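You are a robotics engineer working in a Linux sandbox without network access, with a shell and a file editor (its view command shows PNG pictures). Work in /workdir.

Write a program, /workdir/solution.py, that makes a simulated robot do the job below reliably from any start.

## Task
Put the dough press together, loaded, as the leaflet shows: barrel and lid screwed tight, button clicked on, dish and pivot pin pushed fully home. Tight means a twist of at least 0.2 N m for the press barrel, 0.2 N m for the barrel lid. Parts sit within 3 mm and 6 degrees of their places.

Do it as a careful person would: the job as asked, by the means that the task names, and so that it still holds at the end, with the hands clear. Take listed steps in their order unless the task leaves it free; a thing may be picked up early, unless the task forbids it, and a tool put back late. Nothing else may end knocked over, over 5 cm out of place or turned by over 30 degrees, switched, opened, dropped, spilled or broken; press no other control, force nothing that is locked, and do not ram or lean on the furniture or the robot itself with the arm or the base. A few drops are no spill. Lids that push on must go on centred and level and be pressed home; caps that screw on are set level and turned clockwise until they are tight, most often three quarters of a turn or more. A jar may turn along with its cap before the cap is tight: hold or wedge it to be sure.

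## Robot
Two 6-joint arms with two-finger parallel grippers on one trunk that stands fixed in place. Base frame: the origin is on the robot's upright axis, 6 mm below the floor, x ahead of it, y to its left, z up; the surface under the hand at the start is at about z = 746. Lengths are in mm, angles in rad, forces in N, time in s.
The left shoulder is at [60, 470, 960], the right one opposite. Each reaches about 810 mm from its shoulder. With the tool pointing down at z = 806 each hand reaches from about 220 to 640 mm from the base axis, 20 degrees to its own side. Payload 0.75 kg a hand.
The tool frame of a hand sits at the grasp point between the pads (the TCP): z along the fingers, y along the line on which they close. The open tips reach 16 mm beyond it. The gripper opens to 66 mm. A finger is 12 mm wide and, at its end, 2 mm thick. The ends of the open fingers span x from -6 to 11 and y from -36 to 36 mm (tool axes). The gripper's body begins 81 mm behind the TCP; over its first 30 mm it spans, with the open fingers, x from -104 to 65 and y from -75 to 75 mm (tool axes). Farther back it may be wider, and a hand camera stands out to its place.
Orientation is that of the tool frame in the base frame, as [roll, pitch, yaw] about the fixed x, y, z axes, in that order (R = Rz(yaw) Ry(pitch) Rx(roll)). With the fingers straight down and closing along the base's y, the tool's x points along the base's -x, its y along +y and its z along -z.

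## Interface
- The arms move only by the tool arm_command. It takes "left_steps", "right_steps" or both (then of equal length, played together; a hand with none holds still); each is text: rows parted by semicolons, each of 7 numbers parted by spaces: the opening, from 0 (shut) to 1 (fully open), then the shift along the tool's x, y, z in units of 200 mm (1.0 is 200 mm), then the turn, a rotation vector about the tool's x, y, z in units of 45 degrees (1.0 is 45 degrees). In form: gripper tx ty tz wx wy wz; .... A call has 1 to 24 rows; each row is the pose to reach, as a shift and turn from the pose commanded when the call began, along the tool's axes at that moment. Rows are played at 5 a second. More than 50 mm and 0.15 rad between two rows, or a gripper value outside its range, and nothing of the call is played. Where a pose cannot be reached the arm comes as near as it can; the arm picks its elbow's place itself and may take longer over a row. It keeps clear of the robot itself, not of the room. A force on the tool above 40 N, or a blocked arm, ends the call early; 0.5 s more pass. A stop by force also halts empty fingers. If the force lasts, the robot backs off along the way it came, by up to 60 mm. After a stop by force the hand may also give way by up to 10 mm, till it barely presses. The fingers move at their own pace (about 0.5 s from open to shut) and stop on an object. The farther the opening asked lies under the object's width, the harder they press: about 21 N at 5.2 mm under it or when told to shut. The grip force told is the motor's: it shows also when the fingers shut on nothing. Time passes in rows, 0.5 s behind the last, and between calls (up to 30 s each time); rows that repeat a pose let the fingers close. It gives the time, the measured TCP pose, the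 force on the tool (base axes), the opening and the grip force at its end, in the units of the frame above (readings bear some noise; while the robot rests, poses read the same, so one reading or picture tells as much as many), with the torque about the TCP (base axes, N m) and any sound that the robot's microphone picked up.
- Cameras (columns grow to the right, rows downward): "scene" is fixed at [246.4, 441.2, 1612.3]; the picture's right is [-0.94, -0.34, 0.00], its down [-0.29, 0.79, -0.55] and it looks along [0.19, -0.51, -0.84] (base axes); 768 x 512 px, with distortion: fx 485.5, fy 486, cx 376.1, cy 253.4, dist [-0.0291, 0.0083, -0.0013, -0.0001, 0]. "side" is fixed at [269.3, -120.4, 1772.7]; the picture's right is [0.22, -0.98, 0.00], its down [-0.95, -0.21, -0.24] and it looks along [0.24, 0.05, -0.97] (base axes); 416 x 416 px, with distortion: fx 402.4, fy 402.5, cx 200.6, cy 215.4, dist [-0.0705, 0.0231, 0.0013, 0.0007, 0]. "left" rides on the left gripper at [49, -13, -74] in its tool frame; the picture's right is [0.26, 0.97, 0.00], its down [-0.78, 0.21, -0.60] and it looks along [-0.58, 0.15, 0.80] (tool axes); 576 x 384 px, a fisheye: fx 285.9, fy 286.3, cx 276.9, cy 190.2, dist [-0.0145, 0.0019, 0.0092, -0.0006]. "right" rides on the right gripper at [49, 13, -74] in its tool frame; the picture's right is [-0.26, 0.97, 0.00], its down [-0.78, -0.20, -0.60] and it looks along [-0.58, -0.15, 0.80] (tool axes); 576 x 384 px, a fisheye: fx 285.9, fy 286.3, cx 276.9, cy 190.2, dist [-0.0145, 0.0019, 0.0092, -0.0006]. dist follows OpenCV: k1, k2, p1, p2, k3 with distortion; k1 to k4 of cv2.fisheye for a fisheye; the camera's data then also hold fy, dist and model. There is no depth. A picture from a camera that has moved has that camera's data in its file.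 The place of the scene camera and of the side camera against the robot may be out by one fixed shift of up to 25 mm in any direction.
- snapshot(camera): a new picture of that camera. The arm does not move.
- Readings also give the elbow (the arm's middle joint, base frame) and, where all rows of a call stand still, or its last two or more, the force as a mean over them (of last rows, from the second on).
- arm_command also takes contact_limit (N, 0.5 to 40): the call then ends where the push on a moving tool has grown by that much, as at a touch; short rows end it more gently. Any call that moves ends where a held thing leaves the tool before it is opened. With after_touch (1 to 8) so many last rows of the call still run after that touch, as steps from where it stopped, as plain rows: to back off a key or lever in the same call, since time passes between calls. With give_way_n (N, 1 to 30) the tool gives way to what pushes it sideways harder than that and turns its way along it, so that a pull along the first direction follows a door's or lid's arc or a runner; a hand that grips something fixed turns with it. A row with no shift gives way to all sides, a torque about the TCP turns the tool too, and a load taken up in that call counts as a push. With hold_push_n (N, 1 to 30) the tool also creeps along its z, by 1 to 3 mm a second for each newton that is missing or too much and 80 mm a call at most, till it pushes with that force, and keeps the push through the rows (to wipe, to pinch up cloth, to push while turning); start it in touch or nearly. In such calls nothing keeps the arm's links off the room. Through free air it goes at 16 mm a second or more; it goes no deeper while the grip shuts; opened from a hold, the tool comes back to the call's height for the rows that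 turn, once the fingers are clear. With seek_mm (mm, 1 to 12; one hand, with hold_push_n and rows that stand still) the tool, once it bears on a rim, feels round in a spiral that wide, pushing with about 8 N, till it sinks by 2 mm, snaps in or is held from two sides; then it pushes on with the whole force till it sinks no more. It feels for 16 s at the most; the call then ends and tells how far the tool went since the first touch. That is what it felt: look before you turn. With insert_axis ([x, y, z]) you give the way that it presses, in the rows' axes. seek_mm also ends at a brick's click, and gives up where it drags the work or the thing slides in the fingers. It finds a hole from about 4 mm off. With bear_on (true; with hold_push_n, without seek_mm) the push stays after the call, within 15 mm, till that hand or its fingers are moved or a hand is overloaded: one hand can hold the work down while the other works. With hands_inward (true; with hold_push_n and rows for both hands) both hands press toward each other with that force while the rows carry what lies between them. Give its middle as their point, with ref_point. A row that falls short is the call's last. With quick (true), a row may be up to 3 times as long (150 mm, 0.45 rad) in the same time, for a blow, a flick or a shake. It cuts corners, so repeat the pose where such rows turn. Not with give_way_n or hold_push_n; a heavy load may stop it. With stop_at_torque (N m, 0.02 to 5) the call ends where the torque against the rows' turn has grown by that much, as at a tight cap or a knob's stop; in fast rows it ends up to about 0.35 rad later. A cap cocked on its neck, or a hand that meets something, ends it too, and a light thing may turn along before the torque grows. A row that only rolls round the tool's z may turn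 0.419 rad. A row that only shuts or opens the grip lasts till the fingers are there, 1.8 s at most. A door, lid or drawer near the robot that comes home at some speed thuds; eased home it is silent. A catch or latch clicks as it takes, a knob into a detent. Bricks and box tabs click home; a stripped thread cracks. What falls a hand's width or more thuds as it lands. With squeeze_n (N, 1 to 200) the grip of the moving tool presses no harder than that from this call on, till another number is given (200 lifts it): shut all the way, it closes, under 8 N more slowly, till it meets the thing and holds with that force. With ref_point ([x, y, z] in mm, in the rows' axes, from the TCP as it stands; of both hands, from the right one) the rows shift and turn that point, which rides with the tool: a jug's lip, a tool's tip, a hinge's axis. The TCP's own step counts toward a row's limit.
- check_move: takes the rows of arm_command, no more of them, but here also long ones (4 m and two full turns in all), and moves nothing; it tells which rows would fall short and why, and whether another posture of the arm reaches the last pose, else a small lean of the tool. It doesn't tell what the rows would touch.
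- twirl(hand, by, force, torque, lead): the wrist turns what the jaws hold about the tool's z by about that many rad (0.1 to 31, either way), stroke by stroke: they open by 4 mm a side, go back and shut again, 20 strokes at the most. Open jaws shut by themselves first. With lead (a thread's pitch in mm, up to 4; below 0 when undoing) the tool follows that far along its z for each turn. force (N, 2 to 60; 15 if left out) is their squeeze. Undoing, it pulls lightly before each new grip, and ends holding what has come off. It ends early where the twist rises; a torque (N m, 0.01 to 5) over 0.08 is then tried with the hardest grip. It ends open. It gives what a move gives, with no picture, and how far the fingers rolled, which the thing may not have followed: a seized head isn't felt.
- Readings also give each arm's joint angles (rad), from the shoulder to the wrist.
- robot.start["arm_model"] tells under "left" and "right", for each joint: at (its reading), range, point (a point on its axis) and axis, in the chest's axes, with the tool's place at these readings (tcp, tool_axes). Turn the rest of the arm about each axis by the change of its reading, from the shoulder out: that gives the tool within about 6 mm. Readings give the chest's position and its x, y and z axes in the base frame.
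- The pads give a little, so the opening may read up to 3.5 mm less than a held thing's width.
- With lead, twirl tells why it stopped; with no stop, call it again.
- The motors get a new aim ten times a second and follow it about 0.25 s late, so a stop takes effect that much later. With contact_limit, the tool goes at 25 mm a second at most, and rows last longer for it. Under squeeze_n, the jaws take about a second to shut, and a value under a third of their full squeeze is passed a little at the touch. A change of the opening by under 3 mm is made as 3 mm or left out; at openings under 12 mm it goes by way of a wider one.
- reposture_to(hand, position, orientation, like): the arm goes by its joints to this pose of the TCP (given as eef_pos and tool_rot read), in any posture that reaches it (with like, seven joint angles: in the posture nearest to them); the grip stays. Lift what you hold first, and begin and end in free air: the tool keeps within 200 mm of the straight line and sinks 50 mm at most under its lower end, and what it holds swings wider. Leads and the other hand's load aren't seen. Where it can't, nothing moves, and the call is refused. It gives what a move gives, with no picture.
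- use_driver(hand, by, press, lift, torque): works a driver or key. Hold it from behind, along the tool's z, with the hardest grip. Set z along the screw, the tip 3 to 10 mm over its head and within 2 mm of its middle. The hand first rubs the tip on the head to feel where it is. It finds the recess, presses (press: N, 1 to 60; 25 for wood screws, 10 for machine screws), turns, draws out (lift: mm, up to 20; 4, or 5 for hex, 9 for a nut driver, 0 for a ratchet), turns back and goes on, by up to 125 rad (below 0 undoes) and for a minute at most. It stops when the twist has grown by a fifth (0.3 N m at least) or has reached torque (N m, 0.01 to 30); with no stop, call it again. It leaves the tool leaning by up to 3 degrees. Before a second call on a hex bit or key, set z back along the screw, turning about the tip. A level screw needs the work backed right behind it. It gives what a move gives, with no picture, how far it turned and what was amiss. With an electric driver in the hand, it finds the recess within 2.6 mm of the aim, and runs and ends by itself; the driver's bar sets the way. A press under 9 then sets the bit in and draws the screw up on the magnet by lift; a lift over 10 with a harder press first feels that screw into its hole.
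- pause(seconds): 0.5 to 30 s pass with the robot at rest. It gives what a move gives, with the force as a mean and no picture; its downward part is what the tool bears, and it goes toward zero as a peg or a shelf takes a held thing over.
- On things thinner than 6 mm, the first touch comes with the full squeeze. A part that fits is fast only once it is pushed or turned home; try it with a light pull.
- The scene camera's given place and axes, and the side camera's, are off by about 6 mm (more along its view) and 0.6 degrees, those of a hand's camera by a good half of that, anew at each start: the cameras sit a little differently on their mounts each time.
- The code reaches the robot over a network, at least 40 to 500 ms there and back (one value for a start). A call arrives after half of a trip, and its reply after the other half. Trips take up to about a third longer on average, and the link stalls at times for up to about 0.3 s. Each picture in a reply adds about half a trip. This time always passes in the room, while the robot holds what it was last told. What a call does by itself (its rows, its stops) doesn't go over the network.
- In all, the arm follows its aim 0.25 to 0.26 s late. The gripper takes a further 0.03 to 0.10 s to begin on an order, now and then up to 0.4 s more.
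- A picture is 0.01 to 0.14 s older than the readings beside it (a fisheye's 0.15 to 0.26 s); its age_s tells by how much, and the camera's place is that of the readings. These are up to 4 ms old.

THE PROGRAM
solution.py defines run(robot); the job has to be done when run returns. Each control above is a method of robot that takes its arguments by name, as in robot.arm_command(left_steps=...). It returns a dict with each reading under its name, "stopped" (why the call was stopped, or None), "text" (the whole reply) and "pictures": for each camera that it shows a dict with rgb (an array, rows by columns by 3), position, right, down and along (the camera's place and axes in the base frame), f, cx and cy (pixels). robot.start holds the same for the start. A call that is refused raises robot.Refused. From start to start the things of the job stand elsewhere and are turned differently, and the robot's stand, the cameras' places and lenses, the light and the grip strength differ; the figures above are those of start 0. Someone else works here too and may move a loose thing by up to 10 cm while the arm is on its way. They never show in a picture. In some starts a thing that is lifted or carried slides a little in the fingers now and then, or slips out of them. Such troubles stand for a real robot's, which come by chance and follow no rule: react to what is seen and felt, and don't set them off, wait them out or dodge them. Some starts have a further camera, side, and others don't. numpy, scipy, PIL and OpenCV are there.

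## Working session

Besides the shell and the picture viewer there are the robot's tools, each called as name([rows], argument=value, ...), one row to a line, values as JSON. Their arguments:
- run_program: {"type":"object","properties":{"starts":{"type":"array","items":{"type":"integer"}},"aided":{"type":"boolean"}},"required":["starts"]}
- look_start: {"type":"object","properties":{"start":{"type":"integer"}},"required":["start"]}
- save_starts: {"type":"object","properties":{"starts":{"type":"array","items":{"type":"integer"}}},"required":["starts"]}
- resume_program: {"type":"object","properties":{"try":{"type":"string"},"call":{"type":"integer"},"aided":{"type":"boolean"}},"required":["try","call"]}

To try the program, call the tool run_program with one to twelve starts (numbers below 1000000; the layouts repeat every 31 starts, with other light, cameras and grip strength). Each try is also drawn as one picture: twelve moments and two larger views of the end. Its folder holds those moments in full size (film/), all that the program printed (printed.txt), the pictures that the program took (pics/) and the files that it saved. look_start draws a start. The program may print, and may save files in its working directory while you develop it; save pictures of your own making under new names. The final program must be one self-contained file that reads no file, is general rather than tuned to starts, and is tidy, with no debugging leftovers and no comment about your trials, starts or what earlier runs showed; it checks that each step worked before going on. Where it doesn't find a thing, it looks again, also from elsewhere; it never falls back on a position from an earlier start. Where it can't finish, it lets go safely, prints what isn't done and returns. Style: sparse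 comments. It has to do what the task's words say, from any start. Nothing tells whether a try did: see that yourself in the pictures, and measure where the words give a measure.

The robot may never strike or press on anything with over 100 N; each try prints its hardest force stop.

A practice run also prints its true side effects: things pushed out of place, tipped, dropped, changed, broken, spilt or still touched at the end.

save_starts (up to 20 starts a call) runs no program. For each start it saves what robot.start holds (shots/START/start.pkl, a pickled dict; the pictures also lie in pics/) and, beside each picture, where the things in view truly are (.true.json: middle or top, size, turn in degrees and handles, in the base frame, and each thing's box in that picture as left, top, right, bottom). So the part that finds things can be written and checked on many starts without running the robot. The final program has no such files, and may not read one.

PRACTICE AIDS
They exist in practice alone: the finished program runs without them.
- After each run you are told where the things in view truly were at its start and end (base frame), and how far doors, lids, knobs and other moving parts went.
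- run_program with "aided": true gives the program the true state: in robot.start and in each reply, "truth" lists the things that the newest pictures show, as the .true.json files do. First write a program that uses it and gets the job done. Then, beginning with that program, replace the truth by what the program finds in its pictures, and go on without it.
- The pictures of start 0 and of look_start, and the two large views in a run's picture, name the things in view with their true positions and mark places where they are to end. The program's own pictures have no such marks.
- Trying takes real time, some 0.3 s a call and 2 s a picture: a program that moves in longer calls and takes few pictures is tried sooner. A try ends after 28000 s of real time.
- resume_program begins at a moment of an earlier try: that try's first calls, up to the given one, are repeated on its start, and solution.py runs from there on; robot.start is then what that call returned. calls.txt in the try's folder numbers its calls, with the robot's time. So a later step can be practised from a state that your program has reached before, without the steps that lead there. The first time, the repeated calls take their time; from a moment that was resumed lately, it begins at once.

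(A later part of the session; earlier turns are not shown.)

```bash
cd /workdir && grep -A3 JAB runs/053_start53/out.txt | head -60; cat dev/t1.py; wc -l src/*.py
```

```text
551 JAB 30  1 4
551 TRUE plunger [  0.6  -0.6 147. ] yaw 165 tilt 0 [119. 176.]
551 TRUE dough [ 2.6  0.4 99. ] yaw -76 tilt 0 [ 79. 119.]
551 TRUE button [ -0.2   0.  177. ] yaw 27 tilt 0 [169. 186.]
552 JAB 38 snap 1 5
552 TRUE plunger [  0.6  -0.6 148. ] yaw 165 tilt 0 [119. 176.]
552 TRUE dough [  2.6   0.4 100. ] yaw -76 tilt 0 [ 80. 120.]
552 TRUE button [  0.6  -0.6 177. ] yaw 27 tilt 0 [168. 185.]
def click_button_on(bench):
    lower(bench, BUTTON, 4, 5.5)
    inspect(bench, BUTTON, (1.5, 1.5, 3, 2, 2, .1))
    with poking(bench, BUTTON, -UP, 5) as arm:
        for depth, rows in ((30, 1), (38, 1), (46, 1), (46, 2)):
            if 'snap' not in arm.heard:
                arm.follow([arm.reach(moved(arm.tool(arm.aim), -depth * UP))] * rows + [arm.aim])
                note('JAB', depth, arm.heard, rows, len(LOG[-1][3])); tell(PLUNGER, DOUGH, BUTTON)
    inspect(bench, BUTTON, (1.5, 1.5, 3, 2, 2, .1))
STEPS['the button'] = click_button_on
del STEPS['the pin']
   115 src/a_math.py
   215 src/b_solids.py
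    40 src/c_hand.py
   222 src/d_track.py
   193 src/e_arm.py
    55 src/f_calibration.py
    88 src/g_parts.py
   109 src/h_bench.py
   112 src/i_sight.py
   155 src/ia_survey.py
   241 src/j_handling.py
   362 src/k_steps.py
   194 src/l_stand.py
    86 src/m_run.py
    81 src/y_debug.py
  2268 total
```

```bash
cd /workdir && cat src/e_arm.py
```

```text
# ---------------------------------------------------------------- one arm

LOWEST = np.array([-3, -1.75, .36, -3, -1.78, -3])
HIGHEST = np.array([3, 1.218, 3, 3, 2.14, 3])
FLANGE = shift(199.7) @ ry(np.pi / 2)
# Rough masses along the arm: the link that carries each, its place there, its weight in N.
WEIGHTS = ((1, (30, 0, 150), 8), (2, (150, 0, 0), 9), (3, (0, 0, 0), 3), (5, (75, 0, 8), 8))
AT_PADS = [(5, (211, 0, 0), 1)]
DEAD_BAND = np.array([2.1, 6.8, 5.8, 2.7, 2.9, 2.7])
SAG, SLACK = np.array([0, -2.53, 0, -13, -7, 0]), np.array([0, -1.8, -5.9, 0, 0, 0])
GIVE = np.array([5.7, 3.7, 3, 12, 12, 0])


def aimed(point, azimuth, tilt, roll=0.):
    """A tool pose that points down, then leans by tilt to point along the azimuth."""
    return frame(rz(azimuth) @ ry(np.pi - tilt) @ rz(roll), point)


class Arm:
    """Joint vectors are in the motors' terms; poses are true ones, as far as calibrated."""

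    def __init__(self, robot, side):
        self.robot, self.side, self.sign = robot, side, 1 if side == 'right' else -1
        self.shoulder = np.array([60, -470. * self.sign, 960])
        self.errors = np.zeros(16)
        self.opening, self.held, self.hold, self.grasp, self.haven = OPEN, None, None, None, None
        self.burden, self.heard, self.stops = 0, '', []
        self.take(robot.start)
        self.order = self.aim = self.q
        self.sense, self.bias, self.free, self.adrift = np.zeros(6), np.zeros((2, 6)), True, True
        self.picture = Picture(robot.start['pictures'][side])
        self.mount = inv(self.links(self.q)[-1]) @ self.picture.pose

    def links(self, q):
        chain = [frame(rz(q[0]), self.shoulder)]
        for step in (ry(q[1]), frame(ry(q[2] - np.pi / 2), (59.55, 0, 300)), frame(rx(q[3]), (300, 0, 0)),
                     ry(q[4]), rx(q[5]), FLANGE):
            chain.append(chain[-1] @ step)
        return chain

    def loads(self, q, weights=WEIGHTS, pull=-UP):
        """The torque of the weights on each joint in N m."""
        chain, (x, y, z), torque = np.array(self.links(q)), pull, np.zeros(6)
        across = chain[range(6), :3, (2, 1, 1, 0, 1, 0)] @ np.array([(0, z, -y), (-z, 0, x), (y, -x, 0)])
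        for link, spot, weight in weights:
            torque[:link + 1] += weight / 1000 * ((place(chain[link], spot) - chain[:link + 1, :3, 3]) * across[:link + 1]).sum(1)
        return torque

    def bend(self, q, errors):
        return .01 * (errors[:6] + np.r_[0, errors[6:10], 0] * self.loads(q))

    def tool(self, q=None, errors=None):
        q, errors = self.q if q is None else q, self.errors if errors is None else errors
        return self.links(q + self.bend(q, errors))[-1] @ twist(errors[10:] * TWIST_UNITS)

    def camera(self, q=None):
        return self.tool(q) @ self.mount

    def inverse(self, poses, flip=1):
        """Joint angles for poses of the ideal arm, elbow up; not numbers beyond its reach."""
        wrist = poses[..., :3, 3] - 199.7 * poses[..., :3, 2] - self.shoulder
        x, y, z = wrist[..., 0], wrist[..., 1], wrist[..., 2]
        upper, offset = np.hypot(59.55, 300), np.arctan2(59.55, 300)
        cosine = (x * x + y * y + z * z - upper ** 2 - 300 ** 2) / (600 * upper)
        elbow, waist = np.arccos(np.where(abs(cosine) < 1, cosine, np.nan)), np.arctan2(y, x)
        pitch = np.arctan2(np.hypot(x, y), z) - np.arctan2(300 * np.sin(elbow), upper + 300 * cosine) - offset
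        M = flip * ry(np.pi / 2 - pitch - elbow - offset) @ rz(-waist) @ poses @ ry(-np.pi / 2)
        return np.stack([waist, pitch, elbow + offset, np.arctan2(M[..., 1, 0], -M[..., 2, 0]),
                         flip * np.arccos(np.clip(flip * M[..., 0, 0], -1, 1)), np.arctan2(M[..., 0, 1], M[..., 0, 2])], -1)

    def solve(self, pose):
        """Joint angles that bring the true tool to the pose; None where that cannot be."""
        q = self.inverse(pose @ inv(twist(self.errors[10:] * TWIST_UNITS)))
        q = q - self.bend(q - .01 * self.errors[:6], self.errors)
        return q if ((q > LOWEST) & (q < HIGHEST)).all() and q[4] > .2 else None

    def reach(self, pose):
        q = self.solve(pose)
        if q is None:
            raise Trouble(f'a pose is beyond the {self.side} arm')
        return q

    def stuck_at(self, tools):
        """How often the arm was stopped near each tool pose."""
        return sum(norm((tools - stop) * [2, 2, 2, 1 / 80], axis=(-2, -1)) < 1 for stop in self.stops)

    def bearing(self, point):
        return np.arctan2(point[1] - self.shoulder[1], point[0] - self.shoulder[0])

    def take(self, reply):
        def reading(name):
            return np.array(reply[f'{self.side}_{name}'], float)

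        q = np.delete(reading('joint angles'), 2) * [self.sign, 1, 1, self.sign, 1, self.sign]
        finer = self.inverse(frame(Rotation.from_euler('xyz', reading('tool_rot')).as_matrix(), reading('eef_pos')), np.sign(q[4]))
        self.q = finer if abs(finer - q).max() < .003 else q
        self.width, self.torque = float(reading('gripper_width')), -reading('moment') @ self.links(q)[-1][:3, 2]
        self.heard += reply.get('heard') or ''
        self.force, self.moment = reading('contact_force'), reading('moment')  #D
        self.reply = reply  #D

    def restart(self, q):
        """Goes to the joint angles by an absolute order, on which the relative rows then build."""
        pose = self.links(q)[-1]
        like = np.insert(q * [self.sign, 1, 1, self.sign, 1, self.sign], 2, 0)
        self.take(self.robot.reposture_to(hand=self.side, position=pose[:3, 3].tolist(), like=like.tolist(),
                                          orientation=Rotation.from_matrix(pose[:3, :3]).as_euler('xyz').tolist()))
        self.order, self.aim, self.sense, self.free, self.adrift = q, self.q, np.zeros(6), True, False

    def send(self, orders, **options):
        """Plays joint orders as rows, adding rows in between where they lie too far apart."""
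        rows, last = [], self.order
        for order in orders:
            for count in itertools.count(1):
                poses = [self.links(q)[-1] for q in np.linspace(last, order, count + 1)]
                steps = np.array([untwist(inv(a) @ b) for a, b in zip(poses, poses[1:])])
                if norm(steps[:, :3], axis=1).max() < 47 and norm(steps[:, 3:], axis=1).max() < .145:
                    break
            rows += zip(np.linspace(last, order, count + 1)[1:], poses[1:])
            last = order
        for start in range(0, len(rows), 24):
            part, origin = rows[start:start + 24], inv(self.links(self.order)[-1])
            table = [np.r_[self.opening / OPEN, untwist(origin @ pose) / np.repeat([200, np.pi / 4], 3)] for _, pose in part]
            text = ';'.join(' '.join(f'{value:.6f}' for value in row) for row in table)
            before = self.q  #D
            reply = self.robot.arm_command(**{self.side + '_steps': text}, **options)
            self.take(reply)
            self.order = part[-1][0]
            LOG.append(('move', self.side, before, np.array([o for o, _ in part]), self.q, {k: v for k, v in reply.items() if k != 'pictures'}))  #D
            if reply['stopped'] or 'out of reach' in reply['text']:
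                note('STOP', sound(reply))  #D
                for arm in (self, self.partner):
                    arm.take(reply)
                    arm.order, arm.aim, arm.free, arm.adrift = arm.q, arm.q, True, True
                if not reply['stopped'] or 'force' in reply['stopped']:
                    self.stops.append(self.tool())
                raise Stopped(f'the {self.side} arm stopped: {reply["stopped"] or "out of reach"}')

    def lag(self, q, sense):
        """How far each joint stays behind its order, for the sense in which it last moved."""
        loads, extra = self.loads(q), self.burden * self.loads(q, AT_PADS)
        band = DEAD_BAND + [0, 1.41 * abs(loads[1] + extra[1]), 0, 0, 0, 0]
        learnt = (self.bias[0] * (1 - sense) + self.bias[1] * (1 + sense)) / 2
        return (band * sense + SAG * loads - GIVE * extra + SLACK) / 1000 + learnt

    def follow(self, path, learn=0., push=0 * UP, **options):
        """Runs through joint vectors, leading each joint by its lag and for a push in N; in free air it learns from what is left."""
        orders, last = [], self.q if self.free else self.aim
        for q in path:
            moves = abs(q - last) > np.array([.6, 2, 1.5, 1.5, 1.5, 2]) / 1000
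            self.sense = np.where(moves, np.sign(q - last), self.sense)
            last = np.where(moves, q, last)
            orders.append(np.minimum(q + self.lag(q, self.sense) + GIVE * self.loads(q, AT_PADS, push) / 1000, HIGHEST))
        self.aim, self.free = path[-1], learn > 0
        self.send(orders + orders[-1:], **options)
        share = np.array([self.sense <= 0, self.sense >= 0]) * .7 + .3
        self.bias = np.clip(self.bias + learn * share * np.clip(self.aim - self.q, -.01, .01), -.02, .02)

    def line(self, start, end, pace):
        """Joint vectors along a straight line, pace mm apart; None where it leaves the reach."""
        length = max(norm(end[:3, 3] - start[:3, 3]), 100 * norm(untwist(inv(start) @ end)[3:]))
        path = [self.solve(between(start, end, t)) for t in np.linspace(0, 1, 2 + int(length / pace))[1:]]
        return None if any(q is None for q in path) or abs(np.diff([self.aim] + path, axis=0)).max() > 1 else path

    def glide(self, pose, pace=8, learn=0., push=0 * UP):
        """Goes straight to the pose, and tells by how much the tool misses it."""
        path = self.line(self.tool(self.q if self.free else self.aim), pose, pace)
        if path is None:
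            raise Trouble(f'a pose is beyond the {self.side} arm')
        self.follow(path, learn, push)
        miss = self.tool()[:3, 3] - pose[:3, 3]
        note('glide', self.side, pose[:3, 3], 'miss', miss, deg(untwist(self.tool() @ inv(pose))[3:]), 'F', self.force, self.moment, 'w', self.width, sound(self.reply))  #D
        return miss

    def jab(self, by):
        """Darts by the shift and back."""
        self.follow([self.reach(moved(self.tool(self.aim), by))] * 3 + [self.aim])

    def settle(self, pose, pace=4):
        """Glides to a pose in free air, and corrects what is left."""
        for _ in range(3):
            if norm(self.glide(pose, pace, .6)) < 1.8:
                break

    def grip(self, opening, squeeze=200):
        self.opening = opening
        self.send([self.order] * (3 if opening else 5 if squeeze > 30 else 12), squeeze_n=squeeze)
        note('grip', self.side, opening, self.width, self.reply[self.side + '_finger_force'], sound(self.reply))  #D

    def relax(self):
        """Takes back whatever the arm pushes or pulls with."""
        self.aim, self.free, self.burden = self.q, True, 0
        self.send([self.q + self.lag(self.q, self.sense * .6)])
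```

```bash
cd /workdir && cat src/k_steps.py
```

```text
# ---------------------------------------------------------------- fitting a part to the press

SEATS = {DISH: shift(0, -23.6, 16.1), DIE: shift(z=65.3), BARREL: shift(z=100), DOUGH: shift(z=80), PLUNGER: shift(z=120.5),
         LID: shift(z=131.7), BUTTON: shift(z=169.3), LEVER: PIVOT @ inv(LEVER_HOLE), PIN: PIVOT @ rz(np.pi / 2) @ shift(-5)}
# Offsets from the seat, in the stand's frame: where the part is brought to, where it meets the press, where it is let go.
WAYS = {thing: np.outer(heights, UP) for thing, heights in (
    (DIE, (34, 4, 0)), (BARREL, (48, 18, 4)), (DOUGH, (88, 58, 30)), (PLUNGER, (48, 18, 0)), (LID, (76, 46, 5)),
    (BUTTON, (39, 9, 0)))}
WAYS[DISH] = np.array([(0, -78, 38), (0, -66, 3), (0, -18, -2)])
WAYS[LEVER] = np.array([(-36, 0, 30), (-22, 0, 6), (0, 0, 6)])
WAYS[PIN] = np.array([(0, -55, 20), (0, -34, 0), (0, 0, 0)])
POKES = {DISH: pinches((0, -62, 11), (90, 270), TILTS[:3]), BUTTON: pinches((0, 0, 21), range(0, 360, 15), TILTS[:2]),
         PIN: pinches((-32, 0, 0), [0], TILTS[1:6])}
INWARD = np.array([0., 1., 0.])
MIDWAY = np.array([320, 0])


def seating(bench, thing):
    """Gives a function of arm and grasp that tells the cost and the tool pose of seating the part; and the least cost."""
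    ends = [end for end in (np.eye(4), FLIP) if end[2, 2] not in bench.wrong_ends[-1:]] if thing is BARREL else [np.eye(4)]
    seats, way = np.concatenate([bench.stand @ SEATS[thing] @ end @ thing.twins for end in ends]), WAYS[thing] @ bench.stand[:3, :3].T
    known = {(arm, id(grasp)): best_tool(bench, arm, thing, grasp, seats, way) for arm, grasp in itertools.product(bench.arms, thing.grasps)}
    return lambda arm, grasp: known[arm, id(grasp)], min(map(first, known.values()))


def handy(bench, thing):
    """What a spot on the table should be like to bring the part from there to its seat."""
    seated, least = seating(bench, thing)
    onward = (lambda *grip: 2 * (seated(*grip)[0] - least)) if least < np.inf else None
    return [(LANE, bench.stand)] * (DISH not in bench.fitted), MIDWAY + bench.whim, onward


def put_by(bench, arm):
    set_down(bench, arm, find_spot(bench, arm.held, [(0, arm, carrying(arm, np.eye(4)))], *handy(bench, arm.held))[1])


def fetch(bench, thing):
    """Picks the part up with a grasp that suits its seat, if need be by way of a better place on the table.

    Gives the arm, and the seat turned as suits that arm.
    """
    seated, least = seating(bench, thing)
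    for patience in (4, 8, 16, 99, 99):
        takes = grips(bench, thing, bench.loose[thing])
        cost, *take = min(((cost + 2 * seated(*take[:2])[0], *take) for cost, *take in takes), key=first, default=[np.inf])
        if cost < 2 * least + patience:
            arm, grasp, _ = take
            note('FETCH', thing.name, arm.side, 'tilt', deg(np.arctan2(grasp[2, 0], -grasp[2, 2])), 'cost', cost, 'seat', seated(arm, grasp)[0], least)  #D
            pick(bench, thing, *take)
            return arm, inv(bench.stand) @ seated(arm, grasp)[1] @ inv(grasp)
        try:
            if takes:
                set_aside(bench, thing, *handy(bench, thing))
            else:
                draw_nearer(bench, thing)
        except Blocked:
            if cost == np.inf or thing not in bench.loose:
                raise
    raise Blocked(f'no way to bring the {thing.name} to its place')


def sight(bench, arm):
    """Measures the held part and the press in one picture; gives the stand's pose as this arm must take it here."""
    view = View(bench, arm)
    if arm.held:
        view.find_held()
    for spread in ((1.5, 1.5, 1.5, .35, .35, .35), (6, 6, 2, .4, .4, 4)):
        fit = view.find_press(spread)
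        if fit.score > .5:
            return fit.world
    raise Trouble('the stand is not where it was')


def line_up(bench, arm, seat):
    """Brings the held part to rest just short of where it meets the press; gives the tool pose that would seat it."""
    start, entry, end = WAYS[arm.held]
    back = unit(entry - end)
    bench.travel(arm, carrying(arm, bench.stand @ moved(seat, start)))
    arm.haven = carrying(arm, bench.stand @ moved(seat, entry + 14 * back))
    arm.glide(arm.haven, 6, .6)
    for gap in (9, 4):
        stand = sight(bench, arm)
        arm.glide(carrying(arm, stand @ moved(seat, entry + gap * back)), 2, .6)
    arm.glide(carrying(arm, stand @ moved(seat, entry + 2 * back)), 2, .6)
    tell(arm.held)  #D
    return carrying(arm, stand @ seat)


def press_home(arm, way, firmness, most, push=0):
    """Pushes on till the tool stays firmness mm behind its aim."""
    start = arm.tool(arm.aim)
    for depth in np.arange(2.5, most, 2.5):
        behind = -arm.glide(moved(start, way * depth), 2, push=way * push) @ way
        tell(*[arm.held] * bool(arm.held))  #D
        if behind > firmness:
            break


@contextlib.contextmanager
def poking(bench, thing, way, short):
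    """Sets an arm's fingertips before a part that is up to short mm from its seat, and takes them away afterwards."""
    offsets = np.array([30 * UP, 0 * UP, 8 * way]) - (short + 8) * way
    cost, arm, touch = min(((best_tool(bench, arm, thing, touch, [bench.stand @ SEATS[thing]], offsets @ bench.stand[:3, :3].T)[0], arm, touch)
                            for arm, touch in itertools.product(bench.arms, POKES[thing])), key=first)
    if cost == np.inf:
        raise Blocked(f'the {thing.name} is out of reach')
    arm.opening, touch = OPEN / 2, SEATS[thing] @ touch
    bench.travel(arm, bench.stand @ moved(touch, offsets[0]))
    stand, arm.opening = sight(bench, arm), thing.width / 3
    for offset in (offsets[1] + 12 * UP, offsets[1], -3 * way):
        arm.glide(stand @ moved(touch, offset), 4, .3)
    yield arm
    arm.glide(stand @ moved(touch, -8 * way), 4)
    arm.glide(arm.haven, 10, .3)


def inspect(bench, thing, spread, tilts=(50, 40, 30)):
    """Looks at a fitted part from beside the column; gives its pose in the stand's frame."""
    def askew(arm, azimuth):
        return abs(np.cos(arm.bearing(bench.stand[:, 3]) + rad(azimuth) - heading(bench.stand))) + abs(azimuth) / 100

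    seat, sides = bench.fitted[thing], sorted(itertools.product(bench.arms, (0, -20, 20, -40, 40)), key=lambda side: askew(*side))
    views = (view for tilt in tilts for arm, azimuth in sides
             for view in views_of(bench, place(bench.stand @ seat, thing.middle), [(azimuth, tilt, 200)], [arm]))
    finds = []
    for view in itertools.islice(views, 3):
        stand = view.find(STAND.shape, bench.stand, (4, 4, 2, .4, .4, 4), shift(20, 0, 60), [STAND])
        if stand.score > .55:
            bench.calibration.disturb(2, .03)
            bench.calibration.update(view.arm, stand)
            fit = view.find(thing.shape, stand.world @ seat, spread, frame(seat.T, thing.middle), [thing])
            finds.append((fit.score, inv(stand.world) @ fit.world))
            if fit.score > .65:
                break
    if not finds:
        raise Trouble('the stand is not where it was')
    score, pose = max(finds, key=first)
    note('SEEN', thing.name, place(pose - seat, thing.middle), deg(untwist(pose @ inv(seat))[3:]), score); tell(thing, STAND)  #D
    if score < .45:
        unfit(bench, thing, seat)
    return pose


def offset_seen(bench, thing, *looks):
    return place(inspect(bench, thing, *looks) - bench.fitted[thing], thing.middle)


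def unfit(bench, thing, pose):
    bench.loose[thing] = bench.stand @ pose
    del bench.fitted[thing]
    raise Trouble(f'the {thing.name} is not in its place')


def let_go(bench, arm, seat, way=None):
    thing = arm.held
    bench.fitted[thing] = seat @ rz(heading(arm.grasp @ arm.hold) if thing is DIE else 0)
    release(arm, thing.opening, way)
    tell(thing)  #D


def lower(bench, thing, *depths):
    """Sets a round part down along the press's axis, unless it is there already."""
    if thing not in bench.fitted:
        arm, seat = fetch(bench, thing)
        if not feed(arm, line_up(bench, arm, seat), -UP, 0 * UP, *depths) and thing is not DIE:
            raise Trouble(f'the {thing.name} does not go in')
        let_go(bench, arm, seat)


def screwing(bench, height):
    """The cost, the arm and the tool's pose in the stand's frame halfway through a stroke."""
    options = [(arm, aimed(UP * height, rad(azimuth), 0)) for arm in bench.arms for azimuth in (0, 180)]
    return min(((strain(arm, bench.stand @ moved(rz(rad([40, -40, 0])) @ tool, np.outer([0, 0, 30], UP))).max(), arm, tool)
                for arm, tool in options), key=first)


def tighten(arm):
    """Raises the twist little by little; tells whether it became high or stayed so."""
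    twists = []
    for least in (-1, 0, .1, .15, .2, .2, .2):
        arm.send([arm.order + np.eye(6)[5] * .03] * 2)
        twists.append(arm.torque)
        if not least < arm.torque < .45:
            break
    note('TIGHTEN', np.array(twists), arm.width)  #D
    return arm.torque >= .45 or min(twists[-3:]) > .32


def rise_of(bench, thing):
    return offset_seen(bench, thing, (1, 1, 5, 1, 1, .1))[2]


def screw(bench, thing):
    """Turns a part clockwise, in strokes that keep the fingers off the column; tells whether it came tight."""
    seat, rise = bench.fitted[thing], np.clip(rise_of(bench, thing), 0, 9)
    _, arm, middle = screwing(bench, place(seat, thing.points)[:, 2].max() + 7)
    arm.opening = OPEN
    bench.travel(arm, bench.stand @ shift(z=rise + 30) @ middle)
    arm.glide(bench.stand @ shift(z=rise + 22) @ middle, 5, .4)
    try:
        bench.fitted[thing] = moved(seat, rise * UP)
        start, tight = sight(bench, arm) @ rz(rad(40)) @ middle, False
    finally:
        bench.fitted[thing] = seat
    arm.glide(shift(z=rise + 10) @ start, 12, .4)
    for stroke in range(15):
        arm.settle(shift(z=max(rise - stroke / 2, 0)) @ start, 14)
        arm.grip(0)
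        if not thing.fills(arm.width):
            raise Trouble(f'the grip missed the {thing.name}')
        try:
            arm.follow([arm.aim + np.eye(6)[5] * rad(angle) for angle in range(4, 73, 4)], stop_at_torque=.24)
            note('stroke', arm.torque, arm.width)  #D
            tight = arm.torque > .2 and tighten(arm)
        except Stopped:
            tight = tighten(arm)
        tell(thing, STAND)  #D
        if tight:
            break
        arm.relax()
        arm.grip(OPEN)
    release(arm, OPEN)
    if tight and rise_of(bench, thing) > 1.5:
        raise Trouble(f'the {thing.name} is not screwed home')
    return tight


# ---------------------------------------------------------------- the steps of the leaflet

def slide_dish_in(bench):
    if DISH not in bench.fitted:
        arm, seat = fetch(bench, DISH)
        tool = line_up(bench, arm, seat)
        for offset in ((0, -54, -2), WAYS[DISH][2]):
            arm.glide(moved(tool, bench.stand[:3, :3] @ offset), 4)
        let_go(bench, arm, seat)
    for firmness in (4, 7, 10):
        with poking(bench, DISH, INWARD, 22) as arm:
            press_home(arm, bench.stand[:3, 1], firmness, 2 * firmness + 8)
        if abs(offset_seen(bench, DISH, (2, 6, 1, .5, .5, 2), (15, 28, 5))[1:]).max() < 1.3:
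            return
    raise Trouble('the dish does not go home')


def seat_die(bench):
    lower(bench, DIE, 1.5, 2)
    offset = offset_seen(bench, DIE, (1.5, 1.5, 2, 1.5, 1.5, 20), (12, 22, 2))
    if norm(offset) > 2.5:
        unfit(bench, DIE, moved(bench.fitted[DIE], offset))


def screw_barrel_on(bench):
    """Only one end takes the thread; where the barrel slides right down or turns freely, it is turned over."""
    for _ in range(3):
        if BARREL not in bench.fitted:
            arm, seat = fetch(bench, BARREL)
            tool, foot = line_up(bench, arm, seat), -38 * seat[2, 2] * UP
            if not feed(arm, tool, -UP, foot, 2.5, 12):
                raise Trouble('the barrel does not go on')
            if (arm.tool() - tool)[2, 3] < 3 and len(bench.wrong_ends) != 1 and feed(arm, arm.haven, UP, foot, 6):
                bench.wrong_ends.append(np.sign(seat[2, 2]))
                put_by(bench, arm)
                continue
            let_go(bench, arm, seat)
        if screw(bench, BARREL):
            return
        seat = bench.fitted.pop(BARREL)
        bench.loose[BARREL] = bench.stand @ seat
        bench.wrong_ends.append(np.sign(seat[2, 2]))
    raise Trouble('the barrel does not come tight')


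def load_dough(bench):
    lower(bench, DOUGH, 34, 45)


def insert_plunger(bench):
    lower(bench, PLUNGER, 4, 7)
    offset = offset_seen(bench, PLUNGER, (1, 1, 8, 2, 2, .1))
    if offset[2] > 6:
        unfit(bench, PLUNGER, moved(bench.fitted[PLUNGER], offset))


def screw_lid_on(bench):
    lower(bench, LID, 7.5, 9)
    if not screw(bench, LID):
        raise Trouble('the lid does not come tight')


def click_button_on(bench):
    """The push goes through the dough, which bears a brief one without a dent."""
    def clicked():
        return any('snap' in arm.heard for arm in bench.arms)

    lower(bench, BUTTON, 4, 5.5)
    inspect(bench, BUTTON, (1.5, 1.5, 3, 2, 2, .1))
    with poking(bench, BUTTON, -UP, 5) as arm:
        for depth in (22, 28, 35, 42):
            if not clicked():
                arm.jab(-depth * UP)
                note('JAB', depth, arm.heard); tell(PLUNGER)  #D
    if not clicked():
        raise Trouble('the button does not click')


def roll_lever_over(bench):
    """Stands the lever on a narrow face by twisting its round rod."""
    pose, rods = bench.loose[LEVER], pinches((-46, 0, 0), (0, 180), TILTS[:4], -2)
    cost, roll, arm, grasp, tool = min(
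        ((cost + best_tool(bench, arm, LEVER, grasp, [pose @ roll @ roll])[0], roll, arm, grasp, tool) for roll in rx(rad([-34, 34]))
         for cost, arm, grasp, tool in grips(bench, LEVER, pose, [roll.T @ rod for rod in rods])), key=first, default=[np.inf] * 5)
    if cost == np.inf:
        raise Blocked('the lever cannot be rolled over')
    take_hold(bench, LEVER, arm, grasp, tool)
    for turn in (roll, roll @ roll):
        arm.glide(shift(z=3) @ bench.loose[LEVER] @ turn @ grasp)
    release(arm, 24)


def fetch_lever(bench):
    for _ in range(3):
        arm, seat = fetch(bench, LEVER)
        if not holds_lever_flat(arm):
            return arm, seat
        put_by(bench, arm)
        roll_lever_over(bench)
    raise Trouble('the lever lies on its side')


def lay_lever_in(bench):
    if LEVER not in bench.fitted:
        arm, seat = fetch_lever(bench)
        tool, way = line_up(bench, arm, seat), bench.stand[:3, 0]
        if not feed(arm, moved(tool, 6 * UP), way, (96, 0, 0), 4, 8, 4.5):
            raise Trouble('the lever does not go in')
        for along, height in ((3, 4), (4, 2), (4, 0), (3, -3)):
            arm.glide(moved(tool, along * way + height * UP), 2)
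            tell(LEVER)  #D
        let_go(bench, arm, seat)
    pose = inspect(bench, LEVER, (3, .7, 2, .3, 2, 1))
    if norm((pose @ LEVER_HOLE - PIVOT)[::2, 3]) > 2.5:
        unfit(bench, LEVER, pose)


def push_pin_home(bench):
    way = bench.stand[:3, 1]
    if PIN not in bench.fitted:
        arm, seat = fetch(bench, PIN)
        if not feed(arm, line_up(bench, arm, seat), way, (25, 0, 0), 2, 3, 4.5, 5):
            raise Trouble('the pin does not go in')
        press_home(arm, way, 7, 4, 10)
        let_go(bench, arm, seat, 20 * UP - 20 * way)
    for briskness in (0, 18, 26):
        short = -offset_seen(bench, PIN, (.7, 4, .7, 1, .1, 1), (5, 18, 30))[1]
        if short < 1.2:
            return
        with poking(bench, PIN, INWARD, short) as arm:
            if briskness:
                arm.jab(way * briskness)
            else:
                press_home(arm, way, 4, 8, 12)
    raise Trouble('the pin does not go home')
```

```bash
cd /workdir && cat tools/ed.py | head -40; cat dev/dent.py; cat tools/build.py; cat dev/t_run.py; cat src/m_run.py; cat src/y_debug.py
```

```text
def ed(f,*pairs):
    p='/workdir/'+(f if '/' in f else __import__('glob').glob('/workdir/src/'+f+'*')[0][9:]); s=open(p).read()
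    for a,b in zip(pairs[::2],pairs[1::2]):
        if isinstance(a,tuple):
            i=s.index(a[0]); j=s.index(a[1],i) if a[1] else len(s); s=s[:i]+b+s[j:]
        else:
            assert s.count(a)==1,(f,s.count(a),a); s=s.replace(a,b)
    open(p,'w').write(s)
import sys,re; sys.path.insert(0,'/workdir/tools')
from L import *
for d in sorted(sum((glob.glob('/workdir/runs/'+g) for g in sys.argv[1].split(',')),[])):
    t=open(d+'/out.txt').read()
    if 'JAB' not in t: continue
    out=[]; 
    for m in re.finditer(r'JAB (\d+) ?(\w*)|TRUE plunger .*\[(\d+)\.\d* +(\d+)\.\d* *\]|(FINAL)|SEEN (lever|button|plunger) \[(.*?)\]|TRUE (lever) \[(.*?)\]',t):
        if m[1]: out.append('J'+m[1])
        elif m[3]: out.append('%.1f'%((int(m[3])+int(m[4])-57)/2))
        elif m[5]: out.append('|')
        elif m[6]: out.append(m[6][0]+'%+.1f'%float(m[7].split()[2]))
        elif '|' in out: out.append('lever '+m[9].split()[2])
    i=t.index('JAB'); g=[l for l in t[:i].split('\n') if ' glide ' in l][-1]; q=[l for l in t[:i].split('\n') if ' travel ' in l][-1]
    side=g.split()[2]; p=np.array(re.search(r'\[(.*?)\]',g)[1].split(),float)
    print(d[-11:],side[0],'r %.0f'%norm(p[:2]-[60,470*(1 if side=='left' else -1)]),'missz',re.search(r'miss \[(.*?)\]',g)[1].split()[2],' '.join(out))
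import sys,glob,re
def build(final=False,tail=()):
    out=[]
    for f in sorted(glob.glob('/workdir/src/*.py')):
        if final and f.split('/')[-1].startswith('y_'): continue
        s=open(f).read().rstrip('\n')
        if final: s='\n'.join(l for l in s.split('\n') if not l.endswith('#D'))
        out.append(s)
    out+=[open(t).read() for t in tail]
    return '\n\n\n'.join(out).rstrip('\n')+'\n'
if __name__=='__main__':
    a=sys.argv[1:]; src=build('final' in a,[x for x in a if x.endswith('.py')]); compile(src,'solution.py','exec')
    open('/workdir/solution.py','w').write(src); print(len(src.split('\n')),'lines')
import glob as _g
_run, _attempt, _Bench = run, attempt, Bench


def attempt(bench, step, *more):
    _attempt(bench, step, *more)
    bench.left.send([bench.left.order])
    names = lambda d: {t.name: p for t, p in d.items()}
    arms = [{k: v for k, v in vars(a).items() if k not in ('robot', 'reply', 'partner', 'held', 'picture')} for a in bench.arms]
    rest = {k: v for k, v in vars(bench).items() if k not in ('robot', 'arms', 'left', 'right', 'loose', 'fitted', 'calibration')}
    t = bench.left.reply['t']
    pickle.dump(dict(step=step.__name__, calls=CALLS[0], key=np.r_[bench.left.q, bench.right.q], t=t, arms=arms, loose=names(bench.loose), fitted=names(bench.fitted), rest=rest,
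                     state=bench.calibration.state, cov=bench.calibration.covariance) | dict(rest=rest | dict(ground=(bench.ground.solid.ends, bench.ground.at))), open(f'cp_{CALLS[0]}_{step.__name__}.pkl', 'wb'))
    note('CHECKPOINT', step.__name__, t, 'cpu', time.process_time()); save_log()


def run(robot):
    global Bench, wake
    robot = Counting(robot)
    if robot.start['t'] > 1:
        robot.start.setdefault('pictures', {})
        for s in ('left', 'right'):
            robot.start['pictures'][s] = pickle.load(open('/workdir/shots/0/start.pkl', 'rb'))['pictures'][s]
        bench = _Bench(robot); key = np.r_[bench.left.q, bench.right.q]
        cp = min((pickle.load(open(f, 'rb')) for f in _g.glob('/workdir/runs/*/cp_*.pkl') if open(f, 'rb').read(1)), key=lambda c: 100 * abs(c['key'] - key).max() + abs(c['t'] - robot.start['t']))
        note('RESUME', cp['step'], cp['t'], robot.start['t'], abs(cp['key'] - key).max() * 1000)
        by = {t.name: t for t in NAMES}; CALLS[0] = cp['calls']
        for a, d in zip(bench.arms, cp['arms']):
            vars(a).update(d); a.adrift = True
        cp['rest'].pop('either_end', 0); vars(bench).update(cp['rest']); bench.ground = Placed(Box('none', *bench.ground[0].T), bench.ground[1])
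        bench.loose, bench.fitted = ({by[k]: v for k, v in cp[w].items()} for w in ('loose', 'fitted'))
        bench.calibration.state, bench.calibration.covariance = cp['state'], cp['cov']
        Bench, wake = lambda robot: bench, lambda bench: None
        for name in list(STEPS):
            if STEPS.pop(name).__name__ == cp['step']: break
    try:
        _run(robot)
    except Exception as e:
        import traceback; note(traceback.format_exc()); print('FAILED', repr(e))
    if TRUTH:
        robot.snapshot(camera='scene'); note('FINAL'); tell(STAND, *SEATS)
    save_log()
# ---------------------------------------------------------------- the whole job

STEPS = {'placing the stand': place_stand, 'the dish': slide_dish_in, 'the die': seat_die, 'the barrel': screw_barrel_on,
         'the dough': load_dough, 'the plunger': insert_plunger, 'the lid': screw_lid_on, 'the button': click_button_on,
         'the lever': lay_lever_in, 'the pin': push_pin_home}


def wake(bench):
    for arm in bench.arms[::-1]:
        mounted = find_mount(arm, arm.picture)
        arm.restart(arm.solve(aimed((340, -440 * arm.sign, bench.table + 315), 0, 0)))
        note('mount', mounted)  #D
        if not mounted:
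            find_mount(arm, View(bench, arm).picture)


def take_stock(bench):
    """Measures the stand with both arms, seeking it anew where it has gone, and then finds the loose things."""
    for _ in range(4):
        if all(measure_stand(bench, [arm], 2 if bench.ground else 5) for arm in bench.arms):
            return look_around(bench)
        bench.calibration.disturb(25, .2, find_stand(bench) @ inv(bench.stand))
    raise Trouble('the stand cannot be measured')


def fallen(bench, thing, pose):
    return moved(pose, UP * (bench.table - place(pose, thing.points)[:, 2].min()))


def back_off(bench):
    """Brings the hands into free air, and puts down what they carry."""
    for arm in bench.arms:
        if arm.held and not arm.held.fills(arm.width):
            bench.loose[arm.held] = fallen(bench, arm.held, arm.tool() @ arm.hold)
            arm.held, arm.burden = None, 0
        if not arm.held and arm.opening == 0 and arm.width > 4:
            arm.relax()
            arm.grip(min(OPEN, arm.width + 18))
        if arm.haven is not None:
            arm.glide(arm.haven, 6)
    for arm in bench.arms:
        if arm.held:
            put_by(bench, arm)


def lay_down(bench, arm):
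    """Lowers what the hand still holds straight down till it rests, and lets go."""
    tool = arm.tool()
    with contextlib.suppress(Trouble):
        for depth in np.arange(5, tool[2, 3] - bench.table, 5):
            if arm.glide(shift(z=-depth) @ tool)[2] > 5:
                break
    release(arm, arm.held.opening)


def attempt(bench, step, fresh):
    for left in range(6)[::-1]:
        try:
            if fresh:
                back_off(bench)
                take_stock(bench)
            return step(bench)
        except Exception as trouble:
            note('TROUBLE', repr(trouble), where(trouble))  #D
            fresh = True
            if not left:
                raise


def run(robot):
    bench, left = Bench(robot), list(STEPS)
    try:
        wake(bench)
        while left:
            note('=====', left[0])  #D
            attempt(bench, STEPS[left[0]], bench.ground is None)
            left.pop(0)
    except Exception as trouble:
        print(f'Gave up because {trouble}. Not done: {", ".join(left)}.')
        with contextlib.suppress(Trouble, robot.Refused):
            back_off(bench)
    for arm in bench.arms:
        with contextlib.suppress(Trouble, robot.Refused):
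            if arm.held:
                lay_down(bench, arm)
            bench.park(arm)
import pickle, time
LOG = []
np.set_printoptions(precision=2, suppress=True, linewidth=200)
OUT = []
MERITS = []
TRUTH = {}


def save_log():
    pictures = [l for l in LOG if l[0] == 'snap']
    for l in pictures:
        if not isinstance(l[3]['rgb'], bytes):
            l[3]['rgb'] = cv2.imencode('.jpg', l[3]['rgb'], [cv2.IMWRITE_JPEG_QUALITY, 97, cv2.IMWRITE_JPEG_SAMPLING_FACTOR, 0x111111])[1].tobytes()
    pickle.dump(LOG, open('log.pkl', 'wb'))


def sound(reply):
    return ' '.join(l for l in reply['text'].split('\n') if not l.startswith(('left', 'right', 'chest', 't:', 'stops so')))


def note(*words):
    if OUT:
        print(CALLS[0], *(f'{w:.2f}' if isinstance(w, float) else w for w in words), file=OUT[0], flush=True)


CALLS = [0]


def where(e):
    import traceback
    return '>'.join(f.name for f in traceback.extract_tb(e.__traceback__)[1:])


class Counting:
    def __init__(self, robot):
        self.robot, self.start, self.Refused = robot, robot.start, robot.Refused
        self.keep(robot.start)
        OUT.append(open('out.txt', 'w'))

    def keep(self, reply):
        TRUTH.update({t['name']: t for t in reply.get('truth', [])})
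        return reply

    def __getattr__(self, name):
        def call(**words):
            CALLS[0] += 1
            return self.keep(getattr(self.robot, name)(**words))
        return call


def record(fit):
    o = fit.outline
    good = (abs(fit.miss) < 1.2) & (fit.trust > .08) if hasattr(fit, 'miss') and len(fit.miss) == len(o.pixels) else np.zeros(len(o.pixels), bool)
    return dict(pixels=o.pixels.astype(np.float32), crease=o.kind == 'crease', good=good, pose=fit.pose, score=fit.score)


NAMES = {STAND: 'dough press stand', DISH: 'catch dish', DIE: 'noodle die', BARREL: 'press barrel', DOUGH: 'dough roll', PLUNGER: 'plunger', LID: 'barrel lid',
         BUTTON: 'thrust button', LEVER: 'press lever', PIN: 'pivot pin', CRADLE: 'pin cradle', SAUCER: 'dough saucer', LEAFLET: 'leaflet'}


def true_poses(truth):
    z = truth['dough press stand']['foot_top_z'][0]
    out = {}
    for thing, name in NAMES.items():
        t = truth.get('pivot pin' if thing is CRADLE else name)
        if t:
            ground = shift(*t['centre'][:2], z) @ rz(rad(t['yaw']))
            extra = {STAND: shift(-22.5, 5), PIN: rz(np.pi / 2), CRADLE: rz(np.pi / 2), DOUGH: shift(z=5), LEAFLET: rz(np.pi / 2) @ shift(-96)}.get(thing, np.eye(4))
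            out[thing] = ground @ extra @ (IN_CRADLE if thing is PIN else thing.rests[0])
    return out


def tell(*things):
    if 'dough press stand' in TRUTH:
        S = true_poses(TRUTH)[STAND]
        for thing in [t for t in things if NAMES[t] in TRUTH]:
            t = TRUTH[NAMES[thing]]
            if thing is STAND:
                note('TRUE stand', S[:3, 3], t['yaw'], 'tilt', t['tilt'])
            else:
                note('TRUE', thing.name, place(inv(S), t['centre']).round(1), 'yaw', round(deg(wrap(rad(t['yaw']) - heading(S)))), 'tilt', t['tilt'], np.array(t['foot_top_z']) - S[2, 3])
```

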